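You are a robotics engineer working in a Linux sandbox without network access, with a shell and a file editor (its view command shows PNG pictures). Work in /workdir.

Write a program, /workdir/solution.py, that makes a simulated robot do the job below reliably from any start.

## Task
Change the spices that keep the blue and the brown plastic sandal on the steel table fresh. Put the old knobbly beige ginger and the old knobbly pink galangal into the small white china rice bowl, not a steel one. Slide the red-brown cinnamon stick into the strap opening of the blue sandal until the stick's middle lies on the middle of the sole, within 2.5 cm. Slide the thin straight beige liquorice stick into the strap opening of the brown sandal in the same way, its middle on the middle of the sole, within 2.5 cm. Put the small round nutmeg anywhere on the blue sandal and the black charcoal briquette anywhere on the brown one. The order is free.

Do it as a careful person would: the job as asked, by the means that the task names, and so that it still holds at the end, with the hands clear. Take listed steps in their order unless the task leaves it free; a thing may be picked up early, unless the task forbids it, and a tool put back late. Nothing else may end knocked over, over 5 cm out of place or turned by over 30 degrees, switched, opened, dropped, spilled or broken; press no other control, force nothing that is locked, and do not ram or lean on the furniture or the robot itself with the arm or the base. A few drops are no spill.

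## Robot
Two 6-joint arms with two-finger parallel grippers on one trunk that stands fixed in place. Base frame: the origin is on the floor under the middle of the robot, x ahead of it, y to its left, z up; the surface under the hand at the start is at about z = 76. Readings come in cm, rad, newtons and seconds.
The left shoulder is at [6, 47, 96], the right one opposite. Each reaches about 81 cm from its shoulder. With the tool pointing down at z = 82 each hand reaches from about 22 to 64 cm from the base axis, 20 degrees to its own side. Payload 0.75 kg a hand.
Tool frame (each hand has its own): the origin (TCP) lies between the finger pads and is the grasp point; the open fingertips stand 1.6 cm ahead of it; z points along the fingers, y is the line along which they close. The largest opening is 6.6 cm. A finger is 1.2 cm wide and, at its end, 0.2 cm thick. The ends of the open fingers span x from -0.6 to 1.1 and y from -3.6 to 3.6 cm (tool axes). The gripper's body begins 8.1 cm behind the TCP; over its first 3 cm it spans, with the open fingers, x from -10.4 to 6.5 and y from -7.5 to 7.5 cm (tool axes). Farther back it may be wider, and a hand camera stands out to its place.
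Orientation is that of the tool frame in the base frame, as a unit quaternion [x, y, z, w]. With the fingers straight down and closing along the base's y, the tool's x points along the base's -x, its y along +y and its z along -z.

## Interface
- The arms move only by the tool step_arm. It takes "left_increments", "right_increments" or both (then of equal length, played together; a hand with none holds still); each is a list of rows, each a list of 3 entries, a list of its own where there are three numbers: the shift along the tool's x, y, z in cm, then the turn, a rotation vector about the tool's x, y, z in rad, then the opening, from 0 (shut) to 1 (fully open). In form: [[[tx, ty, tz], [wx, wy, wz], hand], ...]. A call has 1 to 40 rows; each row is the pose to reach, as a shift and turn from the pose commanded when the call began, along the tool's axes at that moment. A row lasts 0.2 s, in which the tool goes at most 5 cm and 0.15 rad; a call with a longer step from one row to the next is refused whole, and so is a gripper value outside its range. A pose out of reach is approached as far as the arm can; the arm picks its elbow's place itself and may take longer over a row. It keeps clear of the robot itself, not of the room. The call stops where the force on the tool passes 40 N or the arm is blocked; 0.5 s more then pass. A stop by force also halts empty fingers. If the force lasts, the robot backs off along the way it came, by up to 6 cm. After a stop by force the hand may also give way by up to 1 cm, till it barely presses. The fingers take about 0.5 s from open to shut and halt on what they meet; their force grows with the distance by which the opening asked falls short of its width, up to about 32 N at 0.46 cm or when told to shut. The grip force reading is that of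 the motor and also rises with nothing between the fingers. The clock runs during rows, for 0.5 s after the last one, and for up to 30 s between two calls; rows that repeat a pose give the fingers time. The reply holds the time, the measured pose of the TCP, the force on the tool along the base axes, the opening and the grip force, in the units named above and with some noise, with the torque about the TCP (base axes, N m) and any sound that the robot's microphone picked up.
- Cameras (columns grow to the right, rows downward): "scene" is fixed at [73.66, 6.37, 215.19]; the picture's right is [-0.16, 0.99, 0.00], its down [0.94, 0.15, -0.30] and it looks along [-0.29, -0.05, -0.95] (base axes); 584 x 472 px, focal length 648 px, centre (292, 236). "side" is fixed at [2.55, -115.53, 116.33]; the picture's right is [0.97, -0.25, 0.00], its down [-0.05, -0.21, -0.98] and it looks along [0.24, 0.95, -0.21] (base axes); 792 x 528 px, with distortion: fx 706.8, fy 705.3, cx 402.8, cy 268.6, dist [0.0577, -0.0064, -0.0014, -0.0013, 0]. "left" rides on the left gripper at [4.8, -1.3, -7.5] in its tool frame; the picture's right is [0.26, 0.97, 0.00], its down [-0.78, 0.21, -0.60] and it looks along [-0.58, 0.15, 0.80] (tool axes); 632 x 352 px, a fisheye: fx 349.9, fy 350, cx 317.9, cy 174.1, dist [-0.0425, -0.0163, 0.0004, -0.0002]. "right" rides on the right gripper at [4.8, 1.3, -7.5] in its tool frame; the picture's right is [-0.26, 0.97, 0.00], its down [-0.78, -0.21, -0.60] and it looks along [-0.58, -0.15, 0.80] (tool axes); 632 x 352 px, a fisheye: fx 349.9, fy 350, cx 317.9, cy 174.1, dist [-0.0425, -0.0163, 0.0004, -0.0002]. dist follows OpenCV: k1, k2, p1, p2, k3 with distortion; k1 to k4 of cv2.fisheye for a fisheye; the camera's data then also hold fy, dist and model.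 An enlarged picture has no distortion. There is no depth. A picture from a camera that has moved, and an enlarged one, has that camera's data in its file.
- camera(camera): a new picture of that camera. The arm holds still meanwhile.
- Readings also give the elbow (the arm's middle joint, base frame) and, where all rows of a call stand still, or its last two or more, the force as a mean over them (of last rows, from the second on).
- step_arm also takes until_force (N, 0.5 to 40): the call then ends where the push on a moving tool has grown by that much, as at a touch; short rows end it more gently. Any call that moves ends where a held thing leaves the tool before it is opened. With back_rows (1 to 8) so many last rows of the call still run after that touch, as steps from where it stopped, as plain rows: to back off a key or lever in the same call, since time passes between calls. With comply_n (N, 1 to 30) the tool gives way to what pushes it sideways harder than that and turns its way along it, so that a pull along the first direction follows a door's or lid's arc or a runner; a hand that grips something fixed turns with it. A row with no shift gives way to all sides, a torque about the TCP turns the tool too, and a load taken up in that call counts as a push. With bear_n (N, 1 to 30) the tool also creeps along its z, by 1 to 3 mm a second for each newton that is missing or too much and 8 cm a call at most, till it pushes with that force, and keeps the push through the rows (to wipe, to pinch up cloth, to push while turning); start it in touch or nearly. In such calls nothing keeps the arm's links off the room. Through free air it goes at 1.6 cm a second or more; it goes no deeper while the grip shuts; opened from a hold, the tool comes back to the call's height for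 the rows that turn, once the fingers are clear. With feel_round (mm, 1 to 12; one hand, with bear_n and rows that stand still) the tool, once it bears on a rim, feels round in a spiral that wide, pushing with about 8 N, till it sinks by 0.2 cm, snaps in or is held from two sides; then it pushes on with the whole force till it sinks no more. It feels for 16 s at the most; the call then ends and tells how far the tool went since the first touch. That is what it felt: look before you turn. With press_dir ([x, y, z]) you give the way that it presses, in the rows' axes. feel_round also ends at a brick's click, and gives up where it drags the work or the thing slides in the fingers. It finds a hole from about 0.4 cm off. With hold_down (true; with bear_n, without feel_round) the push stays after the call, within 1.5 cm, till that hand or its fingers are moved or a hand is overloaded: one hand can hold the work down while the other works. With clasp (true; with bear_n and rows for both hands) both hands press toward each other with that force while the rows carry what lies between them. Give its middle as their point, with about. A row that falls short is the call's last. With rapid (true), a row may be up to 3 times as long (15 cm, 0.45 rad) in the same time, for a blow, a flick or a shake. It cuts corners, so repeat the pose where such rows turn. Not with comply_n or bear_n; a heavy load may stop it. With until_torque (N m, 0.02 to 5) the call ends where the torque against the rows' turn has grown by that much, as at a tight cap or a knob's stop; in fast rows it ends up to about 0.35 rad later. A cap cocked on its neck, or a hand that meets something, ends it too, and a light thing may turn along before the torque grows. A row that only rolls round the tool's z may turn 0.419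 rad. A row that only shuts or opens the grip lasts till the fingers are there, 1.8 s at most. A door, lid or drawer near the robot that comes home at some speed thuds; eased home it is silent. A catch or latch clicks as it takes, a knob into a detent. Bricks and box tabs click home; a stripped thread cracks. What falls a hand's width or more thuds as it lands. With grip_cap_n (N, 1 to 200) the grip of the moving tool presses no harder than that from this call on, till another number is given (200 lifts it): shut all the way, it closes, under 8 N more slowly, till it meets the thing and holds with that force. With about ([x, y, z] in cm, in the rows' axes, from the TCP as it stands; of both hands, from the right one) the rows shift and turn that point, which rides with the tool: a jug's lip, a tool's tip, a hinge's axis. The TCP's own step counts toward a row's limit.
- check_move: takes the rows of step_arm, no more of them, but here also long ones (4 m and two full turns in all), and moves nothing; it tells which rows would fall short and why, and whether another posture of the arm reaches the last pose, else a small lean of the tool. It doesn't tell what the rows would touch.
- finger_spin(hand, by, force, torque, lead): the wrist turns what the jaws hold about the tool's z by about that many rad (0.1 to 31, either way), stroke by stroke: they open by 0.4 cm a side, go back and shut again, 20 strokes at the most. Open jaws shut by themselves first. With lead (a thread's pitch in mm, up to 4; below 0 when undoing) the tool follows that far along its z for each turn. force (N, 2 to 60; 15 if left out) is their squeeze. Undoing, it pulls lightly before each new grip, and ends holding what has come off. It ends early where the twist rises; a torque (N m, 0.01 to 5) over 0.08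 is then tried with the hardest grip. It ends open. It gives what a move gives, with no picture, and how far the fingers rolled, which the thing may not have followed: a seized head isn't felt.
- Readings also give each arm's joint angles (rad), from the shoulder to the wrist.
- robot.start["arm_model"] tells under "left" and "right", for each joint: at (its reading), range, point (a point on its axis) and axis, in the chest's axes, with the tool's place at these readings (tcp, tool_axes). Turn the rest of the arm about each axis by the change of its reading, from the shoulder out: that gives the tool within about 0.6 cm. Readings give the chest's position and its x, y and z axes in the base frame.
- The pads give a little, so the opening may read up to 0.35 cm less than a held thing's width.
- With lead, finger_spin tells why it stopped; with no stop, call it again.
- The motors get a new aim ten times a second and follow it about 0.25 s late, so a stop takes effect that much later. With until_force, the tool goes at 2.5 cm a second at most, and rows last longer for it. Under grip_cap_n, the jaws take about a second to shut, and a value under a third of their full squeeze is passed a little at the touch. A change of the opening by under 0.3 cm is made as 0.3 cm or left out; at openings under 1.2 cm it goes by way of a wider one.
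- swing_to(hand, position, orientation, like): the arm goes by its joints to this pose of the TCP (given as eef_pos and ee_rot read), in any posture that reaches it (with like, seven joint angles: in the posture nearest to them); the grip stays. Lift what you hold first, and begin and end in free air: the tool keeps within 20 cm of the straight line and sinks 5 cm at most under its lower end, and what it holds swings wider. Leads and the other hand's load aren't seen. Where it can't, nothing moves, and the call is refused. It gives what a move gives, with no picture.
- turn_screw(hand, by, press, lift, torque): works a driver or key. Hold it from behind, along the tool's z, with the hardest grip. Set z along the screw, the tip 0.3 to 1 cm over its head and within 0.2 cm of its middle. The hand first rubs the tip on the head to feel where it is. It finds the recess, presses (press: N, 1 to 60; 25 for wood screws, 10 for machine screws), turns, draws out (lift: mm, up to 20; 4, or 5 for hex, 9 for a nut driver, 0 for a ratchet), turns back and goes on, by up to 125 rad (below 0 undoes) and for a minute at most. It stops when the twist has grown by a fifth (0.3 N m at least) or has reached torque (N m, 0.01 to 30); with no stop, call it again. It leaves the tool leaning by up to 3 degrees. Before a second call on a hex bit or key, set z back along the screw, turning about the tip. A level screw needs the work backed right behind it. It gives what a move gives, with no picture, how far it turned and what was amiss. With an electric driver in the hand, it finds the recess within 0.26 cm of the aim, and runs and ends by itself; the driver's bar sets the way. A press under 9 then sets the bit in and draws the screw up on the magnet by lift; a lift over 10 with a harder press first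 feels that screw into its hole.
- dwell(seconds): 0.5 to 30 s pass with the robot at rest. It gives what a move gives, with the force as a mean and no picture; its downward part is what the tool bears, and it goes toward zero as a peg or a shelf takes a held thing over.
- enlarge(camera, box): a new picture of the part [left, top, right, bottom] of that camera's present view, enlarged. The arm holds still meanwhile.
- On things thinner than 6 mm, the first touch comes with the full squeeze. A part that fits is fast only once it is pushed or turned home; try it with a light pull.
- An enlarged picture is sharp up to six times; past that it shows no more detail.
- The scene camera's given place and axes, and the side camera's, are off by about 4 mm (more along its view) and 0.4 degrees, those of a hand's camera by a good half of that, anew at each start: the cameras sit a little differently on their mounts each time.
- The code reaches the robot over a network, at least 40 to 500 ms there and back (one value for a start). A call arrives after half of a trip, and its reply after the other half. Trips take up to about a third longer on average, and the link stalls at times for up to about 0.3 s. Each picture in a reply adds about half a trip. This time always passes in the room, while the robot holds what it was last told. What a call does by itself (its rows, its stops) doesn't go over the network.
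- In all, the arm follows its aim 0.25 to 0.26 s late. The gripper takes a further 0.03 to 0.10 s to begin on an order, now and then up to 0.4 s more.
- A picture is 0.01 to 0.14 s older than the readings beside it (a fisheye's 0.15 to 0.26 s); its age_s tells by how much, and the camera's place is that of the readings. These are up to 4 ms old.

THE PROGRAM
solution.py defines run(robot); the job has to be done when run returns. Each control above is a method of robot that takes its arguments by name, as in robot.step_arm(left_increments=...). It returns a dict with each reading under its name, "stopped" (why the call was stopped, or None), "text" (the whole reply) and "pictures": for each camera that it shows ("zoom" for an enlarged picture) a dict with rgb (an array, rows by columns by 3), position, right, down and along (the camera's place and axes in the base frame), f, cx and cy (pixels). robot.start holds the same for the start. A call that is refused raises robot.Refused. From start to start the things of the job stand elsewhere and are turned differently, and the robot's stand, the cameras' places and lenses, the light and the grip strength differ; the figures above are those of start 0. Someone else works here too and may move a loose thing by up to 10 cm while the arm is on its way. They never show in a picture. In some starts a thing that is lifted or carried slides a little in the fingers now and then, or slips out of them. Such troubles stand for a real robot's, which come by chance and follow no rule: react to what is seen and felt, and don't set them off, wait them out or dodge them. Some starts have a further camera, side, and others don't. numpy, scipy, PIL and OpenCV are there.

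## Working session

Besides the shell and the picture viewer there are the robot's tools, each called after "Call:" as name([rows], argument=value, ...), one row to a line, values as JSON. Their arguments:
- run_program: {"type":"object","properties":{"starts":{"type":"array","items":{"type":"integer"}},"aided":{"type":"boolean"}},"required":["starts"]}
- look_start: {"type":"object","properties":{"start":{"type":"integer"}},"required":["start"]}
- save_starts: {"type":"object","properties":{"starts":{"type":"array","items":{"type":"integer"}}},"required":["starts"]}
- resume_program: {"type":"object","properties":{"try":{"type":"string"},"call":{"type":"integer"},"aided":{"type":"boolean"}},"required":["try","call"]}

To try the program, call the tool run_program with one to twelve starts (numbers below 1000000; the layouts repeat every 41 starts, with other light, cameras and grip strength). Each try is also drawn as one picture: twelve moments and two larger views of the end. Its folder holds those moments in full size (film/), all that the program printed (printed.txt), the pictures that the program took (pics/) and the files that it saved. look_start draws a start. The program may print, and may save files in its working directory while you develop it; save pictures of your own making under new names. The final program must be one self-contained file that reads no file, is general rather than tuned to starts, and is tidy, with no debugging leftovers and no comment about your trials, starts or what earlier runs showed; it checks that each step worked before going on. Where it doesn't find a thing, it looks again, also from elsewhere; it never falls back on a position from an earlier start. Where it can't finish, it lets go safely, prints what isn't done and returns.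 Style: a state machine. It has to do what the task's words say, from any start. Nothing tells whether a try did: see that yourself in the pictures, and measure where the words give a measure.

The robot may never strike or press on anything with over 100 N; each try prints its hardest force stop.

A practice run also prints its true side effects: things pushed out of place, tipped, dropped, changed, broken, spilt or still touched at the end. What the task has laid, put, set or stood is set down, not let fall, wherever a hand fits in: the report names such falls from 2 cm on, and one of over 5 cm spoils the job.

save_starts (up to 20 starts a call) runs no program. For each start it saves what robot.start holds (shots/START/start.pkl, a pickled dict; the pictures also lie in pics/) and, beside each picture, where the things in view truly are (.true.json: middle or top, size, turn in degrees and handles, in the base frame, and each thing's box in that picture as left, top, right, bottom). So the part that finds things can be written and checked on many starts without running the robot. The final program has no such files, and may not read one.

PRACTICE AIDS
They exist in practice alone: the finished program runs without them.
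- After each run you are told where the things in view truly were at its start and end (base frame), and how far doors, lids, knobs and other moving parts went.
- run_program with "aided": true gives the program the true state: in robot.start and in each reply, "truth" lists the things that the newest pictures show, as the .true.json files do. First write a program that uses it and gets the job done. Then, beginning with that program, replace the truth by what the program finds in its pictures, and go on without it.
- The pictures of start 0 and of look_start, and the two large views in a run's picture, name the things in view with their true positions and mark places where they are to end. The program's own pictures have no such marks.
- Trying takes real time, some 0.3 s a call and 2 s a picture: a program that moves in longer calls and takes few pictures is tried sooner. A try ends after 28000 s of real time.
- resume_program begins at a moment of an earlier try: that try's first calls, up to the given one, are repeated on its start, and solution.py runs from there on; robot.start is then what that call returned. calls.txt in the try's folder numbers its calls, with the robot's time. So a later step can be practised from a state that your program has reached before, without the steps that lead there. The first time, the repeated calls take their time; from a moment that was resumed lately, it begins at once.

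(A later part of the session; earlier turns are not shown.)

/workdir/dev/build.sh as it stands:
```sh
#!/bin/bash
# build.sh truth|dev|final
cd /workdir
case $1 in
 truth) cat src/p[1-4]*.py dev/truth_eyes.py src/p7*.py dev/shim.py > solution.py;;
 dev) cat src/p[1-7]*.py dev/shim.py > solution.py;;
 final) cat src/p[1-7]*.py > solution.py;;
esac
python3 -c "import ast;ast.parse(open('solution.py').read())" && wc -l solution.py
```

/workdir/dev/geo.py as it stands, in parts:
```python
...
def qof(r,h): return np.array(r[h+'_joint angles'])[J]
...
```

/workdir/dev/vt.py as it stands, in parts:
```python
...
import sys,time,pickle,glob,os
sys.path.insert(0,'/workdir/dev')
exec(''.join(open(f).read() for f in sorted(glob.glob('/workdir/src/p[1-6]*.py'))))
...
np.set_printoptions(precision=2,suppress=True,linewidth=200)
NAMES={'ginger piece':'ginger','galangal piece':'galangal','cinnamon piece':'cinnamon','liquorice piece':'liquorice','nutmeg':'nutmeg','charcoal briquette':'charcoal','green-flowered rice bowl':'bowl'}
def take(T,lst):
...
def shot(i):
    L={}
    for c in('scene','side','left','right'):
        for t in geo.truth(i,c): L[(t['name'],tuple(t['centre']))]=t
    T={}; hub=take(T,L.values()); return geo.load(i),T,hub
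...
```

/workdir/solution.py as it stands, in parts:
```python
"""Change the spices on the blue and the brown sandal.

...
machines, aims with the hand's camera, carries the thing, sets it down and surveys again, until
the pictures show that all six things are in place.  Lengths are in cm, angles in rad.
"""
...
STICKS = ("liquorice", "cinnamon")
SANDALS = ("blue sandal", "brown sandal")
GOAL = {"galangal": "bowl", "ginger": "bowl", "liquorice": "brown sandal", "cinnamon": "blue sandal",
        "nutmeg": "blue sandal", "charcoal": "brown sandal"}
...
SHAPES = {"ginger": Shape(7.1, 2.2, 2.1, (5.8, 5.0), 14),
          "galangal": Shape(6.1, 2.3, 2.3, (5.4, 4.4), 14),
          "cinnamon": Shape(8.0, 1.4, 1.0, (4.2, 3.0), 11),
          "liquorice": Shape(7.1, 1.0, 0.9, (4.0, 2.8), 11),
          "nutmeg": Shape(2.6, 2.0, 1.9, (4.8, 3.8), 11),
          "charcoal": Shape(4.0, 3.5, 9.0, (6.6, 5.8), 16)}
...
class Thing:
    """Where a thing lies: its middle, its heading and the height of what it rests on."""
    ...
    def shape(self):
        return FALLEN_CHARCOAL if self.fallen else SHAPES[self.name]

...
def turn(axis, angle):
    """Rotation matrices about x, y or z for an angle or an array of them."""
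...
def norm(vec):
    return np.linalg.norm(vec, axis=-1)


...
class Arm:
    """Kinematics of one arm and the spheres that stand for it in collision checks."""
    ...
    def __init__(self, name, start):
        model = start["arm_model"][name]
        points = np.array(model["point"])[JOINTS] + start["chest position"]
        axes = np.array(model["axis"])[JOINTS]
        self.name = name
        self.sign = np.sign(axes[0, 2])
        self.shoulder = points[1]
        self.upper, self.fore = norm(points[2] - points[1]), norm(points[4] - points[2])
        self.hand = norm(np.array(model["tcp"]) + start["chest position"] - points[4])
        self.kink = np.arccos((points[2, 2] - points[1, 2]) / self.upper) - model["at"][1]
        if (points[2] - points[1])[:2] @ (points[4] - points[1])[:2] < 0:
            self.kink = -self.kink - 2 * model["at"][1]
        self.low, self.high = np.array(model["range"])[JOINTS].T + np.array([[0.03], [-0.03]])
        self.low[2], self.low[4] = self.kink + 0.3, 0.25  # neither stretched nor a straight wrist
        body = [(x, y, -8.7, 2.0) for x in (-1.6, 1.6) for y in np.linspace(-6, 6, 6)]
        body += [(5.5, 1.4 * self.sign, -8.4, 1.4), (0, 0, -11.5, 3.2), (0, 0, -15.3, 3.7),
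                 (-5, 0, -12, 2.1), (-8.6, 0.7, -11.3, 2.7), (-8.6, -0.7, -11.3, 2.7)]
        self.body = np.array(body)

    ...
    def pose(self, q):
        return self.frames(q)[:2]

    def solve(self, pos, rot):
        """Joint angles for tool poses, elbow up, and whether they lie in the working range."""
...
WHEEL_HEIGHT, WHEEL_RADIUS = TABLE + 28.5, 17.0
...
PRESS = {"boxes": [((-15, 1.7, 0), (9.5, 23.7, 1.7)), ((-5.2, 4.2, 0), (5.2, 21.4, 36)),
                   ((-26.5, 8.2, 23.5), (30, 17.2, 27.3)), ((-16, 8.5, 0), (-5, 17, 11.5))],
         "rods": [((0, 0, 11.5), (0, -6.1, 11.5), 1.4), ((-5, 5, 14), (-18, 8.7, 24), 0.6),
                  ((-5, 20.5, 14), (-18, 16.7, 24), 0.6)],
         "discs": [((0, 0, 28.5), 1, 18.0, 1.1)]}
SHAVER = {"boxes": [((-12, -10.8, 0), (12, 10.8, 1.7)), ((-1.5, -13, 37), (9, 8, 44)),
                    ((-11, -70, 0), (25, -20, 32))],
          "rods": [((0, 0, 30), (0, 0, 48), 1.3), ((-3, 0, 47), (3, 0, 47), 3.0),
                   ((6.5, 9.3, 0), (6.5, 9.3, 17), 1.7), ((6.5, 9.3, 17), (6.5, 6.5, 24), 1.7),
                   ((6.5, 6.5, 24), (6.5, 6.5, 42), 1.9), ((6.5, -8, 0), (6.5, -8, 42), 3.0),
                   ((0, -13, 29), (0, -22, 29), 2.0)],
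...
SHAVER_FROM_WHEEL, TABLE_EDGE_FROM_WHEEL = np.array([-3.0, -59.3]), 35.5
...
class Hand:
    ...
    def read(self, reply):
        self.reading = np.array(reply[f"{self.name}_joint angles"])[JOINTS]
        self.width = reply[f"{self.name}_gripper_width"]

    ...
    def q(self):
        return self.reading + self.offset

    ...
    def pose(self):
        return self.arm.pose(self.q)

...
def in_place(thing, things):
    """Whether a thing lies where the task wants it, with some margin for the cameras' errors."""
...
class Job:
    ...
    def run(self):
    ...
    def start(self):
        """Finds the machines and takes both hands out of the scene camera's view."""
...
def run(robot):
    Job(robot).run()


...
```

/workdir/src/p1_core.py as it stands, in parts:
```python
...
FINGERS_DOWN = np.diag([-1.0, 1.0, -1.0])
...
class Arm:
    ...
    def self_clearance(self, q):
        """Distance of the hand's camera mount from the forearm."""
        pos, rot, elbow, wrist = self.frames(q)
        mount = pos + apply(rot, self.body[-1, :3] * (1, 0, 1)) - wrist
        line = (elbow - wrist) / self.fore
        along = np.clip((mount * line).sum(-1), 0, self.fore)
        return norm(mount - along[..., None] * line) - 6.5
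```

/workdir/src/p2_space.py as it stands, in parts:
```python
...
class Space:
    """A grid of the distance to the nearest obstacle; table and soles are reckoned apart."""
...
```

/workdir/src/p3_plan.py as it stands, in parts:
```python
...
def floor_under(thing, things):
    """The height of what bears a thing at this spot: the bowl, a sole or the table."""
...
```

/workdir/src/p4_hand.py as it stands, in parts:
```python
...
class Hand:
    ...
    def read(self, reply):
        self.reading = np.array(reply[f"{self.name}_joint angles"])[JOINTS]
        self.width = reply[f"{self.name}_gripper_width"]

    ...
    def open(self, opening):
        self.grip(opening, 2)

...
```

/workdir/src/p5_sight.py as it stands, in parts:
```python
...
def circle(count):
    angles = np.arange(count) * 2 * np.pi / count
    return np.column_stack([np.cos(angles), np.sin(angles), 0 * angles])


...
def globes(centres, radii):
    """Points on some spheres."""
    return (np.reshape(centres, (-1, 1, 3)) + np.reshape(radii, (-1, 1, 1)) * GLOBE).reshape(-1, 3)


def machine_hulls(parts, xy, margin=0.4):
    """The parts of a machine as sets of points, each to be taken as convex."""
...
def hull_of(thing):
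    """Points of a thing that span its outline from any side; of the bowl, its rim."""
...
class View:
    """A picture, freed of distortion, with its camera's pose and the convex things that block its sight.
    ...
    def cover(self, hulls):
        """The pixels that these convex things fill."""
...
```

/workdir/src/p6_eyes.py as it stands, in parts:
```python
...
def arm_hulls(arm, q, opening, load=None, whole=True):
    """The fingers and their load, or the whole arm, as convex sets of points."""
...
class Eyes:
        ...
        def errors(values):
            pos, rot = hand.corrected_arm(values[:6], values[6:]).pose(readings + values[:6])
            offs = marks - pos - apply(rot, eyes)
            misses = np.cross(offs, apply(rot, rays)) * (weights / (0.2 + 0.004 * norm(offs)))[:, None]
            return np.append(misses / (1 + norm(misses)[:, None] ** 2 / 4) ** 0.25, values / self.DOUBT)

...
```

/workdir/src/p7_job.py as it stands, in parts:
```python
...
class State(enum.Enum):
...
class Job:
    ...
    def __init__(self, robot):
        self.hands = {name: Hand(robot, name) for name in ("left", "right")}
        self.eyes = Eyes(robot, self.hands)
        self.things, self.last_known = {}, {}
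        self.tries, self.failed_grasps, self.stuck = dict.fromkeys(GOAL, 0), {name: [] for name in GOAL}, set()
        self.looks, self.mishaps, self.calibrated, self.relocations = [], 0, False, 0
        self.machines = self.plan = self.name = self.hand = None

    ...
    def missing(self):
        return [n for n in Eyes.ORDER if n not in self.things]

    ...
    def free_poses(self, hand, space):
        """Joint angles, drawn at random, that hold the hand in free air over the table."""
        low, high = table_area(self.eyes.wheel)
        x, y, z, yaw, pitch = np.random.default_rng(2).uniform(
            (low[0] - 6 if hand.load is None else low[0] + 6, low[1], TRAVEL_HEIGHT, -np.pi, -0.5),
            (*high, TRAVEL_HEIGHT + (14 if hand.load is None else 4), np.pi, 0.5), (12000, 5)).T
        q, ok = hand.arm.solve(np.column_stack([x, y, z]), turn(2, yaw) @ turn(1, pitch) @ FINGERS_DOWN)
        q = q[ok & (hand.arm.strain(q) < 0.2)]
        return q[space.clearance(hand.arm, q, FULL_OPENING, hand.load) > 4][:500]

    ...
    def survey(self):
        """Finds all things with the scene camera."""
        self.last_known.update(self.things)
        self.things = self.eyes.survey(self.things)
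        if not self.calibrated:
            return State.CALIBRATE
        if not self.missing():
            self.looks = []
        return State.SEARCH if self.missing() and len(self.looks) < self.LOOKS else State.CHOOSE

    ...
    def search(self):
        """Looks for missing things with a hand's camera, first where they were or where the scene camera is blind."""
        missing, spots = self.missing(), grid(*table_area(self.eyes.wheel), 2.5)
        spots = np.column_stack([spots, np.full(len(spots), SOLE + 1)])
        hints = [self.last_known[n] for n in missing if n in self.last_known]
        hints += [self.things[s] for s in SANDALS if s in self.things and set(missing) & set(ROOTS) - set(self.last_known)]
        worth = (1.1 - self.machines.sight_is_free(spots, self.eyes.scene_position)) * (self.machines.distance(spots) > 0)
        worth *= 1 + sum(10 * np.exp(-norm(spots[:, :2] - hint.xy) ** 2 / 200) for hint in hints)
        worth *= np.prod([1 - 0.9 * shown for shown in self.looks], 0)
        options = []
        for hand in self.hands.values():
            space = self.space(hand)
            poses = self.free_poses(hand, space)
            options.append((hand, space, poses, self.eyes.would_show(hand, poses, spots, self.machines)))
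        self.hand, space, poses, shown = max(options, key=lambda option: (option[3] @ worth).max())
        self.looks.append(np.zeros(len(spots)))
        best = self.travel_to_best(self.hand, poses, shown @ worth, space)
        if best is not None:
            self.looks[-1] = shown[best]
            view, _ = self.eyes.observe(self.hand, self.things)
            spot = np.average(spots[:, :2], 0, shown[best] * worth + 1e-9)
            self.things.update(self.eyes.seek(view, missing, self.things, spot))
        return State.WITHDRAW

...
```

```bash
cd /workdir && cat > dev/fake.py <<'E'
"""A kinematic stand-in for the robot with a crude renderer, to catch plain coding errors.
usage: fake.py start [move=name:dx:dy@state#count] [slip=name] [hide=name]"""
import sys,os,pickle,json
sys.path.insert(0,'/workdir/dev'); sys.path.insert(0,'/workdir')
import numpy as np, geo, cv2, solution as S
from solution import *
from scipy.spatial.transform import Rotation as R
import vt
COL={'blue sandal':(40,80,150),'brown sandal':(110,75,55),'ginger':(190,150,85),'liquorice':(190,160,95),'galangal':(190,120,90),'cinnamon':(140,70,40),'nutmeg':(130,100,70),'charcoal':(40,40,40),'bowl':(225,220,205)}
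OPT=dict(a.split('=') for a in sys.argv[2:])
class Fake:
    class Refused(Exception): pass
    def __init__(s,i):
        s.start,T,s.hub=vt.shot(i); s.T={n:Thing(**vars(t)) for n,t in T.items()}; s.r={k:v for k,v in s.start.items() if k!='pictures'}
        s.arm={h:S.Arm(h,s.start) for h in('left','right')}; s.q={h:geo.qof(s.start,h) for h in s.arm}
        s.cmd={h:s.arm[h].pose(s.q[h]) for h in s.arm}; s.held={h:None for h in s.arm}; s.t=0; s.mount={}; s.n=0
        for h in s.arm:
            p=s.start['pictures'][h]; pos,rot=s.arm[h].pose(s.q[h]); s.mount[h]=((p['position']-pos)@rot,rot.T@np.column_stack([p['right'],p['down'],p['along']]))
    def render(s,cam,box=None):
        p=dict(s.start['pictures'][cam]); p.pop('model',None)
        if box: k=3; p.update(f=p['f']*k,cx=(p['cx']-box[0])*k,cy=(p['cy']-box[1])*k)
        if cam!='scene':
            pos,rot=s.arm[cam].pose(s.q[cam]); A=rot@s.mount[cam][1]; p.update(position=pos+rot@s.mount[cam][0],right=A[:,0],down=A[:,1],along=A[:,2],f=300)
        v=View(p); img=np.full(v.rgb.shape,(170,168,162),np.uint8); L=[]
        def put(h,c): img[v.cover([h])>0]=c
        for h in machine_hulls(PRESS,s.hub,0)[:1]: put(h,(40,130,50))
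        for h in machine_hulls(SHAVER,s.hub+SHAVER_FROM_WHEEL,0)[:1]: put(h,(40,90,150))
        for n in SANDALS+('bowl',)+tuple(GOAL):
            if OPT.get('hide')==n and cam=='scene' and not s.n: continue
            put(hull_of(s.T[n]),COL[n])
            if n=='bowl': put(circle(24)*2.3+(*s.T[n].xy,76.6),(250,250,245))
            if n=='liquorice' or n=='cinnamon':
                for m in SANDALS: t=s.T[m]; put(STRAP@turn(2,t.yaw).T+(t.x,t.y,0),np.array(COL[m])*.8)
        for h in machine_hulls(PRESS,s.hub,0)[1:-1]: put(h,(40,130,50))
        for h in machine_hulls(SHAVER,s.hub+SHAVER_FROM_WHEEL,0)[1:]: put(h,(40,90,150))
        rim=np.roll(circle(48),2,1)*17+(*s.hub,WHEEL_HEIGHT)
        for a,b in zip(rim,np.roll(rim,1,0)): put(globes([a,b],1.0),(40,130,50))
        for h,a in s.arm.items():
            for hh in arm_hulls(a,s.q[h],s.r[h+'_gripper_width'],None,h!=cam): c=hh.mean(0); put(c+(hh-c)*.85,(50,50,50))
        p['rgb']=img; return p
    def camera(s,camera): return {'pictures':{camera:s.render(camera)}}
    def enlarge(s,camera,box): return {'pictures':{'zoom':s.render(camera,box)}}
    def swing_to(s,hand,position,orientation,like):
        s.cmd[hand]=(np.array(position),R.from_quat(orientation).as_matrix()); return dict(s.r)
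    def step_arm(s,grip_cap_n=None,**k):
        (key,rows),=k.items(); h=key.split('_')[0]; p0,R0=s.cmd[h]; pp,Rp=p0,R0; assert 1<=len(rows)<=40
        st=sys._getframe(); state=None
        while st:
            if 'state' in st.f_locals and isinstance(st.f_locals['state'],State): state=st.f_locals['state'].name; job=st.f_locals['self']
            st=st.f_back
        if 'move' in OPT:
            n,dx,dy,when,who=OPT['move'].replace('_',' ').split(':')
            if state==when and job.name==who: t=s.T[n]; s.T[n]=replace(t,x=t.x+float(dx),y=t.y+float(dy)); del OPT['move']
        for d,w,g in rows:
            p,Q=p0+R0@d,R0@R.from_rotvec(w).as_matrix()
            if np.linalg.norm(p-pp)>5 or R.from_matrix(Rp.T@Q).magnitude()>0.15: raise s.Refused('long')
            pp,Rp=p,Q; qc=s.arm[h].solve(p,Q)[0]; lo,hi=np.radians([[-.1,-2.5,-.9,-.2,-.3,-.2],[.1,-.3,.1,.2,.1,.2]])
            s.q[h]=qc-np.clip(qc-s.q[h],lo,hi); s.t+=.2
        s.cmd[h]=(p,Q); p,Q=s.arm[h].pose(s.q[h]); s.t+=.6; stopped=None
        if g==0 and not s.held[h]:
            t=min((s.T[n] for n in GOAL),key=lambda t:norm(t.centre-p))
            if norm(t.centre-p)<4.5: s.held[h]=(t.name,Q.T@(t.centre-p),Q.T@turn(2,t.yaw)); s.n+=t.name==OPT.get('hide')
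        if s.held[h]:
            n,o,M=s.held[h]; c=p+Q@o; t=s.T[n]=replace(s.T[n],x=c[0],y=c[1],yaw=np.arctan2((Q@M)[1,0],(Q@M)[0,0]),floor=c[2]-s.T[n].shape.height/2)
            if OPT.get('slip')==n and state=='GRASP' and c[2]>80: del OPT['slip']; stopped='the held thing left the tool'; s.T[n]=t=replace(t,x=t.x-6,y=t.y+3,fallen=n=='charcoal')
            if OPT.get('bump')==n and state=='CARRY': del OPT['bump']; stopped='blocked'; s.cmd[h]=(p,Q)
            elif g>0 or stopped: s.held[h]=None; s.T[n]=replace(t,floor=floor_under(t,s.T.values()))
            if stopped: s.cmd[h]=(p,Q)
        s.r[h+'_gripper_width']=SHAPES[s.held[h][0]].width if s.held[h] else g*6.6
        s.r[h+'_joint angles']=np.insert(s.q[h],2,0); s.r['clock']=s.t
        return dict(s.r,stopped=stopped)
d='/tmp/fk%s'%sys.argv[1]; os.makedirs(d,exist_ok=True); os.chdir(d); F=Fake(int(sys.argv[1])); S.run(F)
print({n:bool(in_place(F.T[n],F.T)) for n in GOAL})
E
dev/build.sh dev; (time python3 dev/fake.py 0) 2>&1 | tail -20 & (python3 dev/fake.py 1 move=bowl:0:-6:CARRY:ginger slip=charcoal bump=nutmeg hide=cinnamon 2>&1 | tail -20); wait; cat /tmp/fk1/states.txt | cut -c1-100 | head -120
```

```text
2026 solution.py
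    rec.job.run()
    ~~~~~~~~~~~^^
  File "/workdir/solution.py", line 1642, in run
    state = getattr(self, state.name.lower())()
  File "/workdir/solution.py", line 2005, in wrapped
    nxt = f(self)
  File "/workdir/solution.py", line 1791, in calibrate
    best = self.travel_to_best(hand, poses, fresh * (shown @ worth), space)
  File "/workdir/solution.py", line 1711, in travel_to_best
    merits = merits - 0.002 * np.abs(merits).max() * norm((poses - hand.q) * JOINT_SWEEP)
                              ~~~~~~~~~~~~~~~~~~^^
    return umr_maximum(a, axis, None, out, keepdims, initial, where)
ValueError: zero-size array to reduction operation maximum which has no identity

{'galangal': False, 'ginger': False, 'liquorice': False, 'cinnamon': False, 'nutmeg': False, 'charcoal': False}

real	0m12.658s
user	0m12.036s
sys	0m0.257s
Traceback (most recent call last):
  File "/workdir/solution.py", line 2020, in run
    rec.job.run()
    ~~~~~~~~~~~^^
  File "/workdir/solution.py", line 1642, in run
    state = getattr(self, state.name.lower())()
  File "/workdir/solution.py", line 2005, in wrapped
    nxt = f(self)
  File "/workdir/solution.py", line 1791, in calibrate
    best = self.travel_to_best(hand, poses, fresh * (shown @ worth), space)
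  File "/workdir/solution.py", line 1711, in travel_to_best
    merits = merits - 0.002 * np.abs(merits).max() * norm((poses - hand.q) * JOINT_SWEEP)
                              ~~~~~~~~~~~~~~~~~~^^
ValueError: zero-size array to reduction operation maximum which has no identity

{'galangal': False, 'ginger': False, 'liquorice': False, 'cinnamon': False, 'nutmeg': False, 'charcoal': False}
6 t6 cpu0.5 START->SURVEY None r [ 24.2 -43.  102.5] w6.60
8 t6 cpu11.8 SURVEY->CALIBRATE None r [ 24.2 -43.  102.5] w6.60
8 t6 cpu0.1 CALIBRATE->None None l [ 24.2  43.  102.5] w6.60
Traceback (most recent call last):
  File "/workdir/solution.py", line 2020, in run
    rec.job.run()
    ~~~~~~~~~~~^^
  File "/workdir/solution.py", line 1642, in run
    state = getattr(self, state.name.lower())()
  File "/workdir/solution.py", line 2005, in wrapped
    nxt = f(self)
  File "/workdir/solution.py", line 1791, in calibrate
    best = self.travel_to_best(hand, poses, fresh * (shown @ worth), space)
  File "/workdir/solution.py", line 1711, in travel_to_best
    merits = merits - 0.002 * np.abs(merits).max() * norm((poses - hand.q) * JOINT_SWEEP)
                              ~~~~~~~~~~~~~~~~~~^^
ValueError: zero-size array to reduction operation maximum which has no identity
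```

```bash
cd /workdir && cat > /tmp/c.py <<'E'
exec(open('/workdir/dev/vt.py').read())
s,T,hub=shot(0); a=Arm('left',s)
for p in (-.5,-.25,0,.25,.5):
  print(p,[round(float(a.self_clearance(a.solve(np.array([35,10,98.]),turn(2,y)@turn(1,p)@FINGERS_DOWN)[0])),1) for y in np.radians(np.arange(0,360,45))])
print(Space.RANGE)
E
python3 /tmp/c.py
```

```text
-0.5 [5.7, 5.3, 0.3, -4.6, 2.3, 5.7, 5.7, 5.7]
-0.25 [5.7, 5.6, 2.3, -0.1, 3.7, 5.7, 5.7, 5.7]
0 [5.7, 5.7, 4.3, 3.1, 4.9, 5.7, 5.7, 5.7]
0.25 [5.7, 5.7, 5.5, 5.1, 5.6, 5.7, 5.7, 5.7]
0.5 [5.7, 5.7, 5.7, 5.7, 5.7, 5.7, 5.7, 5.7]
8.0
```

```bash
cd /workdir && sed -i 's/FULL_OPENING, hand.load) > 4\]\[:500\]/FULL_OPENING, hand.load) > 3][:500]/; s/merits - 0.002 \* np.abs(merits).max() \*/merits - 0.002 * merits.max(initial=0) */; s/key=lambda option: (option\[3\] @ worth).max())/key=lambda option: (option[3] @ worth).max(initial=0))/' src/p7_job.py && dev/build.sh dev; export OMP_NUM_THREADS=1; (time python3 dev/fake.py 0) 2>&1 | tail -20 & (python3 dev/fake.py 1 move=bowl:0:-6:CARRY:ginger slip=charcoal bump=nutmeg hide=cinnamon 2>&1 | tail -20); wait; cat /tmp/fk1/states.txt | cut -c1-100 | head -150
```

```text
2026 solution.py
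not done: galangal, charcoal
{'galangal': True, 'ginger': True, 'liquorice': True, 'cinnamon': True, 'nutmeg': True, 'charcoal': False}

real	2m19.421s
user	2m16.448s
sys	0m0.788s
carry interrupted: blocked
grasp interrupted: the held thing left the tool
not done: galangal, cinnamon, charcoal
{'galangal': True, 'ginger': True, 'liquorice': True, 'cinnamon': False, 'nutmeg': True, 'charcoal': False}
6 t6 cpu0.4 START->SURVEY None r [ 24.2 -43.  102.5] w6.60
8 t6 cpu11.6 SURVEY->CALIBRATE None r [ 24.2 -43.  102.5] w6.60
18 t33 cpu2.5 CALIBRATE->SURVEY None r [ 24.2 -43.  102.5] w6.60
20 t33 cpu3.4 SURVEY->SEARCH None r [ 24.2 -43.  102.5] w6.60
22 t37 cpu2.9 SEARCH->WITHDRAW None l [49.5 17.2 97.2] w6.60
24 t42 cpu0.1 WITHDRAW->SURVEY None l [ 24.1  43.  102.7] w6.60
26 t42 cpu3.5 SURVEY->SEARCH None l [ 24.1  43.  102.7] w6.60
28 t47 cpu2.6 SEARCH->WITHDRAW None l [22.8 46.4 97.7] w6.60
30 t53 cpu0.0 WITHDRAW->SURVEY None l [ 24.  43. 103.] w6.60
32 t53 cpu3.3 SURVEY->SEARCH None l [ 24.  43. 103.] w6.60
34 t58 cpu2.8 SEARCH->WITHDRAW None r [ 39.4 -34.9  94.6] w6.60
36 t64 cpu0.1 WITHDRAW->SURVEY None r [ 24.1 -43.  102.8] w6.60
38 t64 cpu3.2 SURVEY->SEARCH None r [ 24.1 -43.  102.8] w6.60
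40 t70 cpu2.5 SEARCH->WITHDRAW None l [29.1  1.8 94.1] w6.60
42 t76 cpu0.1 WITHDRAW->SURVEY None l [ 24.1  43.  102.8] w6.60
44 t76 cpu3.5 SURVEY->SEARCH None l [ 24.1  43.  102.8] w6.60
46 t79 cpu2.8 SEARCH->WITHDRAW None r [35.9 -9.5 93.2] w6.60
48 t83 cpu0.1 WITHDRAW->SURVEY None r [ 24.1 -43.  102.8] w6.60
50 t83 cpu3.5 SURVEY->CHOOSE None r [ 24.1 -43.  102.8] w6.60
50 t83 cpu0.2 CHOOSE->APPROACH galangal l [ 24.1  43.  102.8] w6.60 cost 2.7 stop False
52 t93 cpu0.1 APPROACH->AIM galangal l [43.7 13.7 85.9] w5.40
54 t93 cpu0.6 AIM->GRASP galangal l [43.7 13.7 85.9] w5.40
59 t102 cpu0.0 GRASP->CARRY galangal l [43.8 13.6 86.6] w2.30
60 t106 cpu0.1 CARRY->CHECK_GOAL galangal l [41.  26.6 86.9] w2.30
62 t106 cpu0.5 CHECK_GOAL->PLACE galangal l [41.  26.6 86.9] w2.30
67 t116 cpu0.0 PLACE->CONFIRM galangal l [41.  26.5 87. ] w4.50
68 t116 cpu0.1 CONFIRM->WITHDRAW galangal l [41.  26.5 87. ] w4.50
71 t125 cpu0.1 WITHDRAW->SURVEY galangal l [ 24.2  43.  102.6] w4.50
73 t125 cpu4.2 SURVEY->CHOOSE galangal l [ 24.2  43.  102.6] w4.50
73 t125 cpu0.1 CHOOSE->APPROACH ginger l [ 24.2  43.  102.6] w4.50 cost 0.8 stop False
76 t136 cpu0.1 APPROACH->AIM ginger l [36.7 -2.9 85.4] w5.80
78 t136 cpu1.0 AIM->GRASP ginger l [36.7 -2.9 85.4] w5.80
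83 t146 cpu0.0 GRASP->CARRY ginger l [36.8 -3.  86.6] w2.20
84 t151 cpu0.1 CARRY->CHECK_GOAL ginger l [41.6 25.7 87.9] w2.20
86 t151 cpu0.5 CHECK_GOAL->RELOCATE ginger l [41.6 25.7 87.8] w2.20
89 t154 cpu4.2 RELOCATE->CARRY ginger l [34.8  9.7 92.3] w2.20
90 t157 cpu0.0 CARRY->CHECK_GOAL ginger l [41.6 21.3 87.4] w2.20
92 t157 cpu0.6 CHECK_GOAL->PLACE ginger l [41.6 21.3 87.4] w2.20
97 t166 cpu0.0 PLACE->CONFIRM ginger l [41.6 21.3 87.3] w4.40
98 t166 cpu0.1 CONFIRM->WITHDRAW ginger l [41.6 21.3 87.3] w4.40
101 t176 cpu0.1 WITHDRAW->SURVEY ginger l [ 24.2  43.  102.5] w4.40
103 t176 cpu4.0 SURVEY->CHOOSE ginger l [ 24.2  43.  102.5] w4.40
103 t176 cpu2.8 CHOOSE->APPROACH galangal l [ 24.2  43.  102.5] w4.40 cost 8.0 stop False
105 t187 cpu0.1 APPROACH->AIM galangal l [40.4 27.9 84.5] w6.49
107 t187 cpu0.6 AIM->GRASP galangal l [40.5 28.2 84.4] w6.49
112 t196 cpu0.0 GRASP->CARRY galangal l [40.2 27.1 84.4] w2.30
113 t202 cpu0.1 CARRY->CHECK_GOAL galangal l [41.3 21.5 89.7] w2.30
115 t202 cpu0.5 CHECK_GOAL->RELOCATE galangal l [41.2 21.4 89.7] w2.30
118 t207 cpu4.5 RELOCATE->CARRY galangal l [34.9 -3.9 93.3] w2.30
119 t212 cpu0.0 CARRY->CHECK_GOAL galangal l [41.3 21.5 89.7] w2.30
121 t212 cpu0.5 CHECK_GOAL->PLACE galangal l [41.3 21.5 89.7] w2.30
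126 t221 cpu0.0 PLACE->CONFIRM galangal l [41.3 21.5 89.9] w4.50
127 t221 cpu0.1 CONFIRM->WITHDRAW galangal l [41.3 21.5 89.9] w4.50
130 t230 cpu0.1 WITHDRAW->SURVEY galangal l [ 24.1  43.  102.7] w4.50
133 t230 cpu5.6 SURVEY->CHOOSE galangal l [ 24.1  43.  102.7] w4.50
133 t230 cpu0.1 CHOOSE->APPROACH liquorice l [ 24.1  43.  102.7] w4.50 cost 1.4 stop False
134 t235 cpu0.1 APPROACH->AIM liquorice l [32.5  6.2 83.5] w4.00
136 t235 cpu0.4 AIM->GRASP liquorice l [32.5  6.1 83.5] w4.00
144 t248 cpu0.0 GRASP->CARRY liquorice l [32.5  6.1 83.9] w1.00
145 t251 cpu0.0 CARRY->CHECK_GOAL liquorice l [45.  12.9 84.7] w1.00
147 t251 cpu0.3 CHECK_GOAL->RELOCATE liquorice l [45.  12.9 84.7] w1.00
150 t255 cpu5.5 RELOCATE->CARRY liquorice l [35.6 -3.1 92.5] w1.00
151 t258 cpu0.0 CARRY->CHECK_GOAL liquorice l [45.  12.9 84.8] w1.00
153 t258 cpu0.3 CHECK_GOAL->PLACE liquorice l [45.  12.9 84.8] w1.00
161 t273 cpu0.0 PLACE->CONFIRM liquorice l [45.  12.8 85.3] w2.50
162 t273 cpu0.1 CONFIRM->WITHDRAW liquorice l [45.  12.8 85.3] w2.50
164 t278 cpu0.1 WITHDRAW->SURVEY liquorice l [ 24.2  43.  102.4] w2.50
166 t278 cpu5.3 SURVEY->CHOOSE liquorice l [ 24.2  43.  102.4] w2.50
166 t278 cpu0.7 CHOOSE->APPROACH galangal l [ 24.2  43.  102.4] w2.50 cost 2.7 stop False
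168 t287 cpu0.1 APPROACH->AIM galangal l [49.3 11.  86. ] w6.57
170 t287 cpu0.6 AIM->GRASP galangal l [49.4 10.9 86. ] w6.57
176 t303 cpu0.0 GRASP->WITHDRAW galangal l [48.2 10.9 86.9] w6.57
179 t313 cpu0.1 WITHDRAW->SURVEY galangal l [ 24.2  43.  102.5] w6.57
181 t313 cpu5.2 SURVEY->CHOOSE galangal l [ 24.2  43.  102.5] w6.57
181 t313 cpu0.7 CHOOSE->APPROACH galangal l [ 24.2  43.  102.5] w6.57 cost 3.1 stop False
182 t319 cpu0.1 APPROACH->AIM galangal l [48.9 11.4 85.8] w6.58
184 t319 cpu0.6 AIM->GRASP galangal l [48.9 11.4 85.8] w6.58
190 t332 cpu0.0 GRASP->WITHDRAW galangal l [48.5 11.4 86.8] w6.58
192 t337 cpu0.1 WITHDRAW->SURVEY galangal l [ 24.2  43.  102.5] w6.58
194 t337 cpu4.5 SURVEY->CHOOSE galangal l [ 24.2  43.  102.5] w6.58
194 t337 cpu0.7 CHOOSE->APPROACH galangal l [ 24.2  43.  102.5] w6.58 cost 3.2 stop False
195 t343 cpu0.1 APPROACH->AIM galangal l [47.6  9.9 85.8] w5.90
197 t343 cpu0.5 AIM->GRASP galangal l [47.6 10.  85.8] w5.90
203 t354 cpu0.0 GRASP->WITHDRAW galangal l [48.4  9.3 87.1] w5.90
205 t359 cpu0.1 WITHDRAW->SURVEY galangal l [ 24.2  43.  102.4] w5.90
207 t359 cpu4.4 SURVEY->CHOOSE galangal l [ 24.2  43.  102.4] w5.90
207 t359 cpu0.7 CHOOSE->APPROACH galangal l [ 24.2  43.  102.4] w5.90 cost 3.3 stop False
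208 t367 cpu0.1 APPROACH->AIM galangal l [48.6 11.2 85.9] w6.58
209 t367 cpu0.3 AIM->GRASP galangal l [48.6 11.1 86. ] w6.58
215 t379 cpu0.0 GRASP->WITHDRAW galangal l [49.5 11.8 87.2] w6.58
218 t389 cpu0.1 WITHDRAW->SURVEY galangal l [ 24.2  43.  102.4] w6.58
220 t389 cpu4.4 SURVEY->CHOOSE galangal l [ 24.2  43.  102.4] w6.58
220 t389 cpu0.7 CHOOSE->APPROACH galangal l [ 24.2  43.  102.4] w6.58 cost 4.1 stop False
222 t398 cpu0.1 APPROACH->AIM galangal l [46.9  9.2 85.4] w6.42
223 t398 cpu0.2 AIM->GRASP galangal l [46.9  9.1 85.4] w6.42
229 t409 cpu0.0 GRASP->WITHDRAW galangal l [47.4  8.9 86.7] w6.42
232 t419 cpu0.1 WITHDRAW->SURVEY galangal l [ 24.2  43.  102.4] w6.42
234 t419 cpu4.1 SURVEY->CHOOSE galangal l [ 24.2  43.  102.4] w6.42
234 t419 cpu0.8 CHOOSE->APPROACH galangal l [ 24.2  43.  102.4] w6.42 cost 4.2 stop False
235 t424 cpu0.1 APPROACH->AIM galangal l [48.9 11.9 85.9] w6.60
236 t424 cpu0.3 AIM->GRASP galangal l [49.  11.9 85.9] w6.60
242 t436 cpu0.0 GRASP->WITHDRAW galangal l [49.1 12.  87.1] w6.60
244 t441 cpu0.1 WITHDRAW->SURVEY galangal l [ 24.2  43.  102.5] w6.60
246 t441 cpu4.2 SURVEY->CHOOSE galangal l [ 24.2  43.  102.5] w6.60
246 t441 cpu0.1 CHOOSE->APPROACH nutmeg r [ 24.1 -43.  102.8] w6.60 cost 0.0 stop False
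247 t444 cpu0.0 APPROACH->AIM nutmeg r [ 30.4 -18.9  83.8] w4.80
249 t444 cpu0.3 AIM->GRASP nutmeg r [ 30.5 -18.9  83.9] w4.80
254 t453 cpu0.0 GRASP->CARRY nutmeg r [ 30.4 -18.8  84. ] w2.00
255 t457 cpu0.0 CARRY->None nutmeg r [37.9 -2.8 85.5] w2.00
257 t467 cpu0.0 PUT_BACK->LET_GO nutmeg r [ 30.3 -18.9  77.7] w2.00
258 t468 cpu0.0 LET_GO->WITHDRAW nutmeg r [ 30.3 -18.9  77.7] w3.50
260 t473 cpu0.0 WITHDRAW->SURVEY nutmeg r [ 24.1 -43.  102.7] w3.50
262 t473 cpu4.0 SURVEY->CHOOSE nutmeg r [ 24.1 -43.  102.7] w3.50
262 t473 cpu0.1 CHOOSE->APPROACH nutmeg r [ 24.1 -43.  102.7] w3.50 cost 0.0 stop False
264 t483 cpu0.1 APPROACH->AIM nutmeg r [ 29.9 -18.9  83.8] w4.80
266 t483 cpu0.6 AIM->GRASP nutmeg r [ 29.9 -18.9  83.8] w4.80
271 t492 cpu0.0 GRASP->CARRY nutmeg r [ 29.9 -18.9  83.9] w2.00
273 t502 cpu0.1 CARRY->CHECK_GOAL nutmeg r [37.9 -2.8 85.5] w2.00
275 t502 cpu0.4 CHECK_GOAL->PLACE nutmeg r [37.8 -2.8 85.5] w2.00
283 t515 cpu0.0 PLACE->CONFIRM nutmeg r [39.  -2.8 86.5] w3.50
284 t515 cpu0.1 CONFIRM->WITHDRAW nutmeg r [39.  -2.8 86.5] w3.50
286 t519 cpu0.1 WITHDRAW->SURVEY nutmeg r [ 24.2 -43.  102.4] w3.50
288 t519 cpu4.4 SURVEY->CHOOSE nutmeg r [ 24.2 -43.  102.4] w3.50
288 t519 cpu0.1 CHOOSE->APPROACH charcoal l [ 24.2  43.  102.5] w6.60 cost 2.9 stop False
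289 t527 cpu0.1 APPROACH->AIM charcoal l [52.6 21.4 88.7] w6.60
291 t527 cpu0.8 AIM->GRASP charcoal l [52.6 21.4 88.7] w6.60
295 t533 cpu0.0 GRASP->None charcoal l [53.7 23.4 83.2] w0.00
296 t534 cpu0.0 LET_GO->WITHDRAW charcoal l [53.7 23.4 83. ] w3.00
299 t546 cpu0.1 WITHDRAW->SURVEY charcoal l [ 24.1  43.  102.7] w3.00
301 t546 cpu6.2 SURVEY->CHOOSE charcoal l [ 24.1  43.  102.7] w3.00
301 t546 cpu5.6 CHOOSE->CHOOSE charcoal l [ 24.1  43.  102.7] w3.00
301 t546 cpu0.0 CHOOSE->FINISHED charcoal l [ 24.1  43.  102.7] w3.00
```

```bash
cd /workdir && python3 - <<'E'
p='src/p7_job.py'; s=open(p).read()
s=s.replace('''        if not self.missing():
            self.looks = []
        return State.SEARCH if self.missing() and len(self.looks) < self.LOOKS else State.CHOOSE''','''        if self.missing() != self.sought:
            self.sought, self.looks = self.missing(), []
        return State.SEARCH if self.sought and len(self.looks) < self.LOOKS else State.CHOOSE''')
s=s.replace("self.looks, self.mishaps, self.calibrated, self.relocations = [], 0, False, 0","self.sought, self.looks, self.mishaps, self.calibrated, self.relocations = [], [], 0, False, 0")
open(p,'w').write(s)
E
dev/build.sh dev
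```

```text
2026 solution.py
```

Call:
run_program(starts=[0,1,2,4], aided=true)

```text
start 0: the program ran to its end; ended at 658 s after 296 calls; force stops 0; side effects: none; picture: runs/010_start0/film.png
truly, at the start (base frame, cm): ginger piece middle [52.1, -12.2, 78.8], turned 163.0 degrees; green-flowered rice bowl middle [34.5, 23.1, 78.8], turned 46.0 degrees; galangal piece middle [44.0, 3.7, 78.9], turned -180.0 degrees; cinnamon piece middle [34.4, -23.7, 76.5], turned -180.0 degrees; plastic sandal middle [59.0, -14.4, 79.0], turned -17.0 degrees; liquorice piece middle [30.7, 4.8, 76.5], turned -180.0 degrees; plastic sandal middle [51.2, 4.0, 79.0], turned 0.0 degrees; nutmeg middle [27.5, -2.4, 76.9], turned -127.0 degrees; charcoal briquette middle [51.2, 17.1, 80.5], turned 88.0 degrees; sugar cane press wheel middle [61.4, 20.1, 103.4], turned to 0.0 degrees (shut 0.0, open 360.0); sugar cane press upper roller middle [61.4, 33.0, 105.5], turned to 0.0 degrees (shut 0.0, open 360.0); sugar cane press lower roller middle [61.4, 33.0, 96.8], turned to -0.0 degrees (shut 0.0, open 360.0); ice shaver spiked plate middle [58.4, -39.0, 106.5], turned to 0.0 degrees (shut 0.0, open 360.0); glass mug middle [51.6, 33.0, 82.2], turned -180.0 degrees; ice shaver clamp middle [58.4, -39.0, 119.4], slid to 0.0 (shut 0.0, open 8.5); green-flowered soup bowl middle [56.9, -39.0, 81.1], turned 90.0 degrees
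truly, at the end (base frame, cm): ginger piece middle [32.8, 22.9, 79.2], turned -79.0 degrees; green-flowered rice bowl middle [34.5, 23.1, 78.8], turned 46.0 degrees; galangal piece middle [35.2, 23.7, 78.0], turned 34.0 degrees; cinnamon piece middle [61.4, -15.1, 78.3], turned -16.0 degrees; plastic sandal middle [61.0, -14.9, 79.0], turned -16.0 degrees; liquorice piece middle [52.5, 4.2, 78.3], turned -2.0 degrees; plastic sandal middle [51.4, 4.0, 79.0], turned 0.0 degrees; nutmeg middle [55.2, -13.2, 78.7], turned 45.0 degrees; charcoal briquette middle [43.4, 4.4, 82.3], turned 44.0 degrees; ice shaver spiked plate middle [58.4, -39.0, 106.5], turned to 0.0 degrees (shut 0.0, open 360.0); glass mug middle [51.6, 33.0, 82.2], turned -180.0 degrees; ice shaver wheel middle [58.4, -52.4, 116.0], turned to 0.0 degrees (shut 0.0, open 360.0); ice shaver clamp middle [58.4, -39.0, 119.4], slid to 0.0 (shut 0.0, open 8.5); sugar cane press upper roller middle [61.4, 33.0, 105.5], turned to 0.0 degrees (shut 0.0, open 360.0); sugar cane press lower roller middle [61.4, 33.0, 96.8], turned to -0.0 degrees (shut 0.0, open 360.0); green-flowered soup bowl middle [56.9, -39.0, 81.1], turned 90.0 degrees
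truly, parts that move: sugar cane press wheel turns from 0 (shut) to 360 (open) degrees: 0 at the start, 0 to 0 on the way, 0 at the end; sugar cane press upper roller turns from 0 (shut) to 360 (open) degrees: 0 at the start, 0 to 0 on the way, 0 at the end; sugar cane press lower roller turns from 0 (shut) to 360 (open) degrees: -0 at the start, -0 to -0 on the way, -0 at the end; ice shaver spiked plate turns from 0 (shut) to 360 (open) degrees: 0 at the start, 0 to 0 on the way, 0 at the end; ice shaver clamp slides from 0 (shut) to 85 (open) mm: 0 at the start, 0 to 0 on the way, 0 at the end; ice shaver wheel turns from 0 (shut) to 360 (open) degrees: 0 at the start, 0 to 0 on the way, 0 at the end
grasp interrupted: stopped in row 1 (right hand): the held thing left the tool; the commanded pose is now the measured one
all six things are in place

start 1: the program ran to its end; ended at 454 s after 186 calls; force stops 0; side effects: none; picture: runs/010_start1/film.png
truly, at the start (base frame, cm): ginger piece middle [38.7, -2.8, 78.8], turned -180.0 degrees; green-flowered rice bowl middle [42.2, 27.7, 78.8], turned 0.0 degrees; galangal piece middle [44.0, 13.7, 78.9], turned -180.0 degrees; cinnamon piece middle [37.6, -13.4, 76.5], turned -180.0 degrees; plastic sandal middle [46.0, -2.8, 79.0], turned 0.0 degrees; liquorice piece middle [36.4, 6.2, 76.5], turned -180.0 degrees; plastic sandal middle [51.2, 14.0, 79.0], turned 0.0 degrees; nutmeg middle [30.1, -18.9, 76.9], turned 79.0 degrees; charcoal briquette middle [53.9, 23.7, 80.5], turned 117.0 degrees; sugar cane press wheel middle [61.4, 30.1, 103.4], turned to 0.0 degrees (shut 0.0, open 360.0); sugar cane press upper roller middle [61.4, 43.0, 105.5], turned to 0.0 degrees (shut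 0.0, open 360.0); sugar cane press lower roller middle [61.4, 43.0, 96.8], turned to -0.0 degrees (shut 0.0, open 360.0); ice shaver spiked plate middle [58.4, -29.0, 106.5], turned to 0.0 degrees (shut 0.0, open 360.0); glass mug middle [51.6, 43.0, 82.2], turned -180.0 degrees; ice shaver clamp middle [58.4, -29.0, 119.4], slid to 0.0 (shut 0.0, open 8.5); green-flowered soup bowl middle [56.9, -29.0, 81.1], turned 90.0 degrees
truly, at the end (base frame, cm): ginger piece middle [40.9, 28.2, 78.9], turned -109.0 degrees; green-flowered rice bowl middle [42.2, 27.6, 78.8], turned 1.0 degrees; galangal piece middle [42.6, 27.7, 77.8], turned 57.0 degrees; cinnamon piece middle [46.4, -2.9, 78.3], turned -179.0 degrees; plastic sandal middle [45.9, -3.0, 79.0], turned 1.0 degrees; liquorice piece middle [51.4, 14.0, 78.3], turned 180.0 degrees; plastic sandal middle [51.2, 14.0, 79.0], turned 0.0 degrees; nutmeg middle [39.3, -2.9, 78.7], turned 76.0 degrees; charcoal briquette middle [43.2, 13.9, 82.3], turned 59.0 degrees; glass mug middle [51.6, 43.0, 82.2], turned -180.0 degrees; ice shaver wheel middle [58.4, -42.4, 116.0], turned to 0.0 degrees (shut 0.0, open 360.0); ice shaver spiked plate middle [58.4, -29.0, 106.5], turned to 0.0 degrees (shut 0.0, open 360.0); sugar cane press upper roller middle [61.4, 43.0, 105.5], turned to 0.0 degrees (shut 0.0, open 360.0); sugar cane press lower roller middle [61.4, 43.0, 96.8], turned to -0.0 degrees (shut 0.0, open 360.0); coconut half middle [49.4, -57.0, 78.5], turned 90.0 degrees; sugar cane press wheel middle [61.4, 30.1, 103.4], turned to 0.0 degrees (shut 0.0, open 360.0)
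truly, parts that move: sugar cane press wheel turns from 0 (shut) to 360 (open) degrees: 0 at the start, 0 to 0 on the way, 0 at the end; sugar cane press upper roller turns from 0 (shut) to 360 (open) degrees: 0 at the start, 0 to 0 on the way, 0 at the end; sugar cane press lower roller turns from 0 (shut) to 360 (open) degrees: -0 at the start, -0 to -0 on the way, -0 at the end; ice shaver spiked plate turns from 0 (shut) to 360 (open) degrees: 0 at the start, 0 to 0 on the way, 0 at the end; ice shaver clamp slides from 0 (shut) to 85 (open) mm: 0 at the start, 0 to 0 on the way, 0 at the end; ice shaver wheel turns from 0 (shut) to 360 (open) degrees: 0 at the start, 0 to 0 on the way, 0 at the end
all six things are in place

start 2: the program ran to its end; ended at 442 s after 181 calls; force stops 0; side effects: none; picture: runs/010_start2/film.png
truly, at the start (base frame, cm): ginger piece middle [45.2, -4.6, 78.8], turned 179.0 degrees; green-flowered rice bowl middle [37.8, 28.2, 78.8], turned 119.0 degrees; galangal piece middle [54.3, 13.3, 78.9], turned -171.0 degrees; cinnamon piece middle [42.6, -13.0, 76.5], turned -180.0 degrees; plastic sandal middle [52.4, -4.8, 79.0], turned -1.0 degrees; liquorice piece middle [30.4, -4.1, 76.5], turned 180.0 degrees; plastic sandal middle [61.4, 14.7, 79.0], turned 9.0 degrees; nutmeg middle [30.2, 8.6, 76.9], turned -33.0 degrees; charcoal briquette middle [43.7, 13.4, 80.5], turned 96.0 degrees; sugar cane press wheel middle [61.4, 30.0, 103.4], turned to 0.0 degrees (shut 0.0, open 360.0); ice shaver spiked plate middle [58.4, -29.0, 106.5], turned to 0.0 degrees (shut 0.0, open 360.0); sugar cane press upper roller middle [61.4, 43.0, 105.5], turned to 0.0 degrees (shut 0.0, open 360.0); sugar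 cane press lower roller middle [61.4, 43.0, 96.8], turned to -0.0 degrees (shut 0.0, open 360.0); glass mug middle [51.6, 43.0, 82.2], turned -180.0 degrees; green-flowered soup bowl middle [56.9, -29.0, 81.1], turned 90.0 degrees; ice shaver clamp middle [58.4, -29.0, 119.4], slid to 0.0 (shut 0.0, open 8.5)
truly, at the end (base frame, cm): ginger piece middle [37.2, 27.8, 79.8], turned -111.0 degrees; green-flowered rice bowl middle [37.8, 28.2, 78.8], turned 119.0 degrees; galangal piece middle [38.0, 28.5, 77.7], turned 17.0 degrees; cinnamon piece middle [52.6, -4.7, 78.3], turned 179.0 degrees; plastic sandal middle [52.5, -4.8, 79.0], turned -1.0 degrees; liquorice piece middle [61.3, 14.8, 78.3], turned -161.0 degrees; plastic sandal middle [61.5, 14.8, 79.0], turned 9.0 degrees; nutmeg middle [44.7, -4.7, 78.7], turned 91.0 degrees; charcoal briquette middle [53.3, 13.5, 82.3], turned 96.0 degrees; glass mug middle [51.6, 43.0, 82.2], turned -180.0 degrees; ice shaver wheel middle [58.4, -42.4, 116.0], turned to 0.0 degrees (shut 0.0, open 360.0); sugar cane press upper roller middle [61.4, 43.0, 105.5], turned to 0.0 degrees (shut 0.0, open 360.0); ice shaver spiked plate middle [58.4, -29.0, 106.5], turned to 0.0 degrees (shut 0.0, open 360.0); sugar cane press lower roller middle [61.4, 43.0, 96.8], turned to -0.0 degrees (shut 0.0, open 360.0); coconut half middle [49.4, -57.0, 78.5], turned 90.0 degrees; sugar cane press wheel middle [61.4, 30.0, 103.4], turned to 0.0 degrees (shut 0.0, open 360.0)
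truly, parts that move: sugar cane press wheel turns from 0 (shut) to 360 (open) degrees: 0 at the start, 0 to 0 on the way, 0 at the end; ice shaver spiked plate turns from 0 (shut) to 360 (open) degrees: 0 at the start, 0 to 0 on the way, 0 at the end; sugar cane press upper roller turns from 0 (shut) to 360 (open) degrees: 0 at the start, 0 to 0 on the way, 0 at the end; sugar cane press lower roller turns from 0 (shut) to 360 (open) degrees: -0 at the start, -0 to -0 on the way, -0 at the end; ice shaver clamp slides from 0 (shut) to 85 (open) mm: 0 at the start, 0 to 0 on the way, 0 at the end; ice shaver wheel turns from 0 (shut) to 360 (open) degrees: 0 at the start, 0 to 0 on the way, 0 at the end
all six things are in place

start 4: the program ran to its end; ended at 717 s after 277 calls; force stops 0; side effects: none; picture: runs/010_start4/film.png
truly, at the start (base frame, cm): ginger piece middle [58.6, -10.6, 78.8], turned 7.0 degrees; green-flowered rice bowl middle [37.3, 38.0, 78.8], turned 105.0 degrees; galangal piece middle [54.6, 9.8, 78.9], turned -163.0 degrees; cinnamon piece middle [39.4, -26.2, 76.5], turned -180.0 degrees; plastic sandal middle [51.4, -11.4, 79.0], turned -173.0 degrees; liquorice piece middle [33.2, 15.3, 76.5], turned 180.0 degrees; plastic sandal middle [61.4, 12.3, 79.0], turned 17.0 degrees; nutmeg middle [30.0, -14.6, 76.9], turned -115.0 degrees; charcoal briquette middle [53.8, 24.4, 80.5], turned -95.0 degrees; sugar cane press wheel middle [61.4, 30.0, 103.4], turned to 0.0 degrees (shut 0.0, open 360.0); ice shaver spiked plate middle [58.4, -29.0, 106.5], turned to 0.0 degrees (shut 0.0, open 360.0); sugar cane press lower roller middle [61.4, 43.0, 96.8], turned to -0.0 degrees (shut 0.0, open 360.0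); glass mug middle [51.6, 43.0, 82.2], turned -180.0 degrees; sugar cane press upper roller middle [61.4, 43.0, 105.5], turned to 0.0 degrees (shut 0.0, open 360.0); ice shaver clamp middle [58.4, -29.0, 119.4], slid to 0.0 (shut 0.0, open 8.5); green-flowered soup bowl middle [56.9, -29.0, 81.1], turned 90.0 degrees
truly, at the end (base frame, cm): ginger piece middle [39.0, 37.9, 79.1], turned 85.0 degrees; green-flowered rice bowl middle [37.3, 38.0, 78.8], turned 105.0 degrees; galangal piece middle [37.6, 37.7, 77.6], turned -111.0 degrees; cinnamon piece middle [51.4, -11.2, 78.3], turned 3.0 degrees; plastic sandal middle [51.4, -11.4, 79.0], turned -173.0 degrees; liquorice piece middle [61.4, 11.5, 78.3], turned 16.0 degrees; plastic sandal middle [61.0, 12.2, 79.0], turned 16.0 degrees; nutmeg middle [58.4, -10.7, 78.7], turned 83.0 degrees; charcoal briquette middle [54.7, 11.1, 82.3], turned 164.0 degrees; glass mug middle [51.6, 43.0, 82.2], turned -180.0 degrees; ice shaver wheel middle [58.4, -42.4, 116.0], turned to 0.0 degrees (shut 0.0, open 360.0); sugar cane press upper roller middle [61.4, 43.0, 105.5], turned to 0.0 degrees (shut 0.0, open 360.0); ice shaver spiked plate middle [58.4, -29.0, 106.5], turned to 0.0 degrees (shut 0.0, open 360.0); sugar cane press lower roller middle [61.4, 43.0, 96.8], turned to -0.0 degrees (shut 0.0, open 360.0); coconut half middle [49.4, -57.0, 78.5], turned 90.0 degrees; sugar cane press wheel middle [61.4, 30.0, 103.4], turned to 0.0 degrees (shut 0.0, open 360.0)
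truly, parts that move: sugar cane press wheel turns from 0 (shut) to 360 (open) degrees: 0 at the start, 0 to 0 on the way, 0 at the end; ice shaver spiked plate turns from 0 (shut) to 360 (open) degrees: 0 at the start, 0 to 0 on the way, 0 at the end; sugar cane press lower roller turns from 0 (shut) to 360 (open) degrees: -0 at the start, -0 to -0 on the way, -0 at the end; sugar cane press upper roller turns from 0 (shut) to 360 (open) degrees: 0 at the start, 0 to 0 on the way, 0 at the end; ice shaver clamp slides from 0 (shut) to 85 (open) mm: 0 at the start, 0 to 0 on the way, 0 at the end; ice shaver wheel turns from 0 (shut) to 360 (open) degrees: 0 at the start, 0 to 0 on the way, 0 at the end
not done: galangal
```

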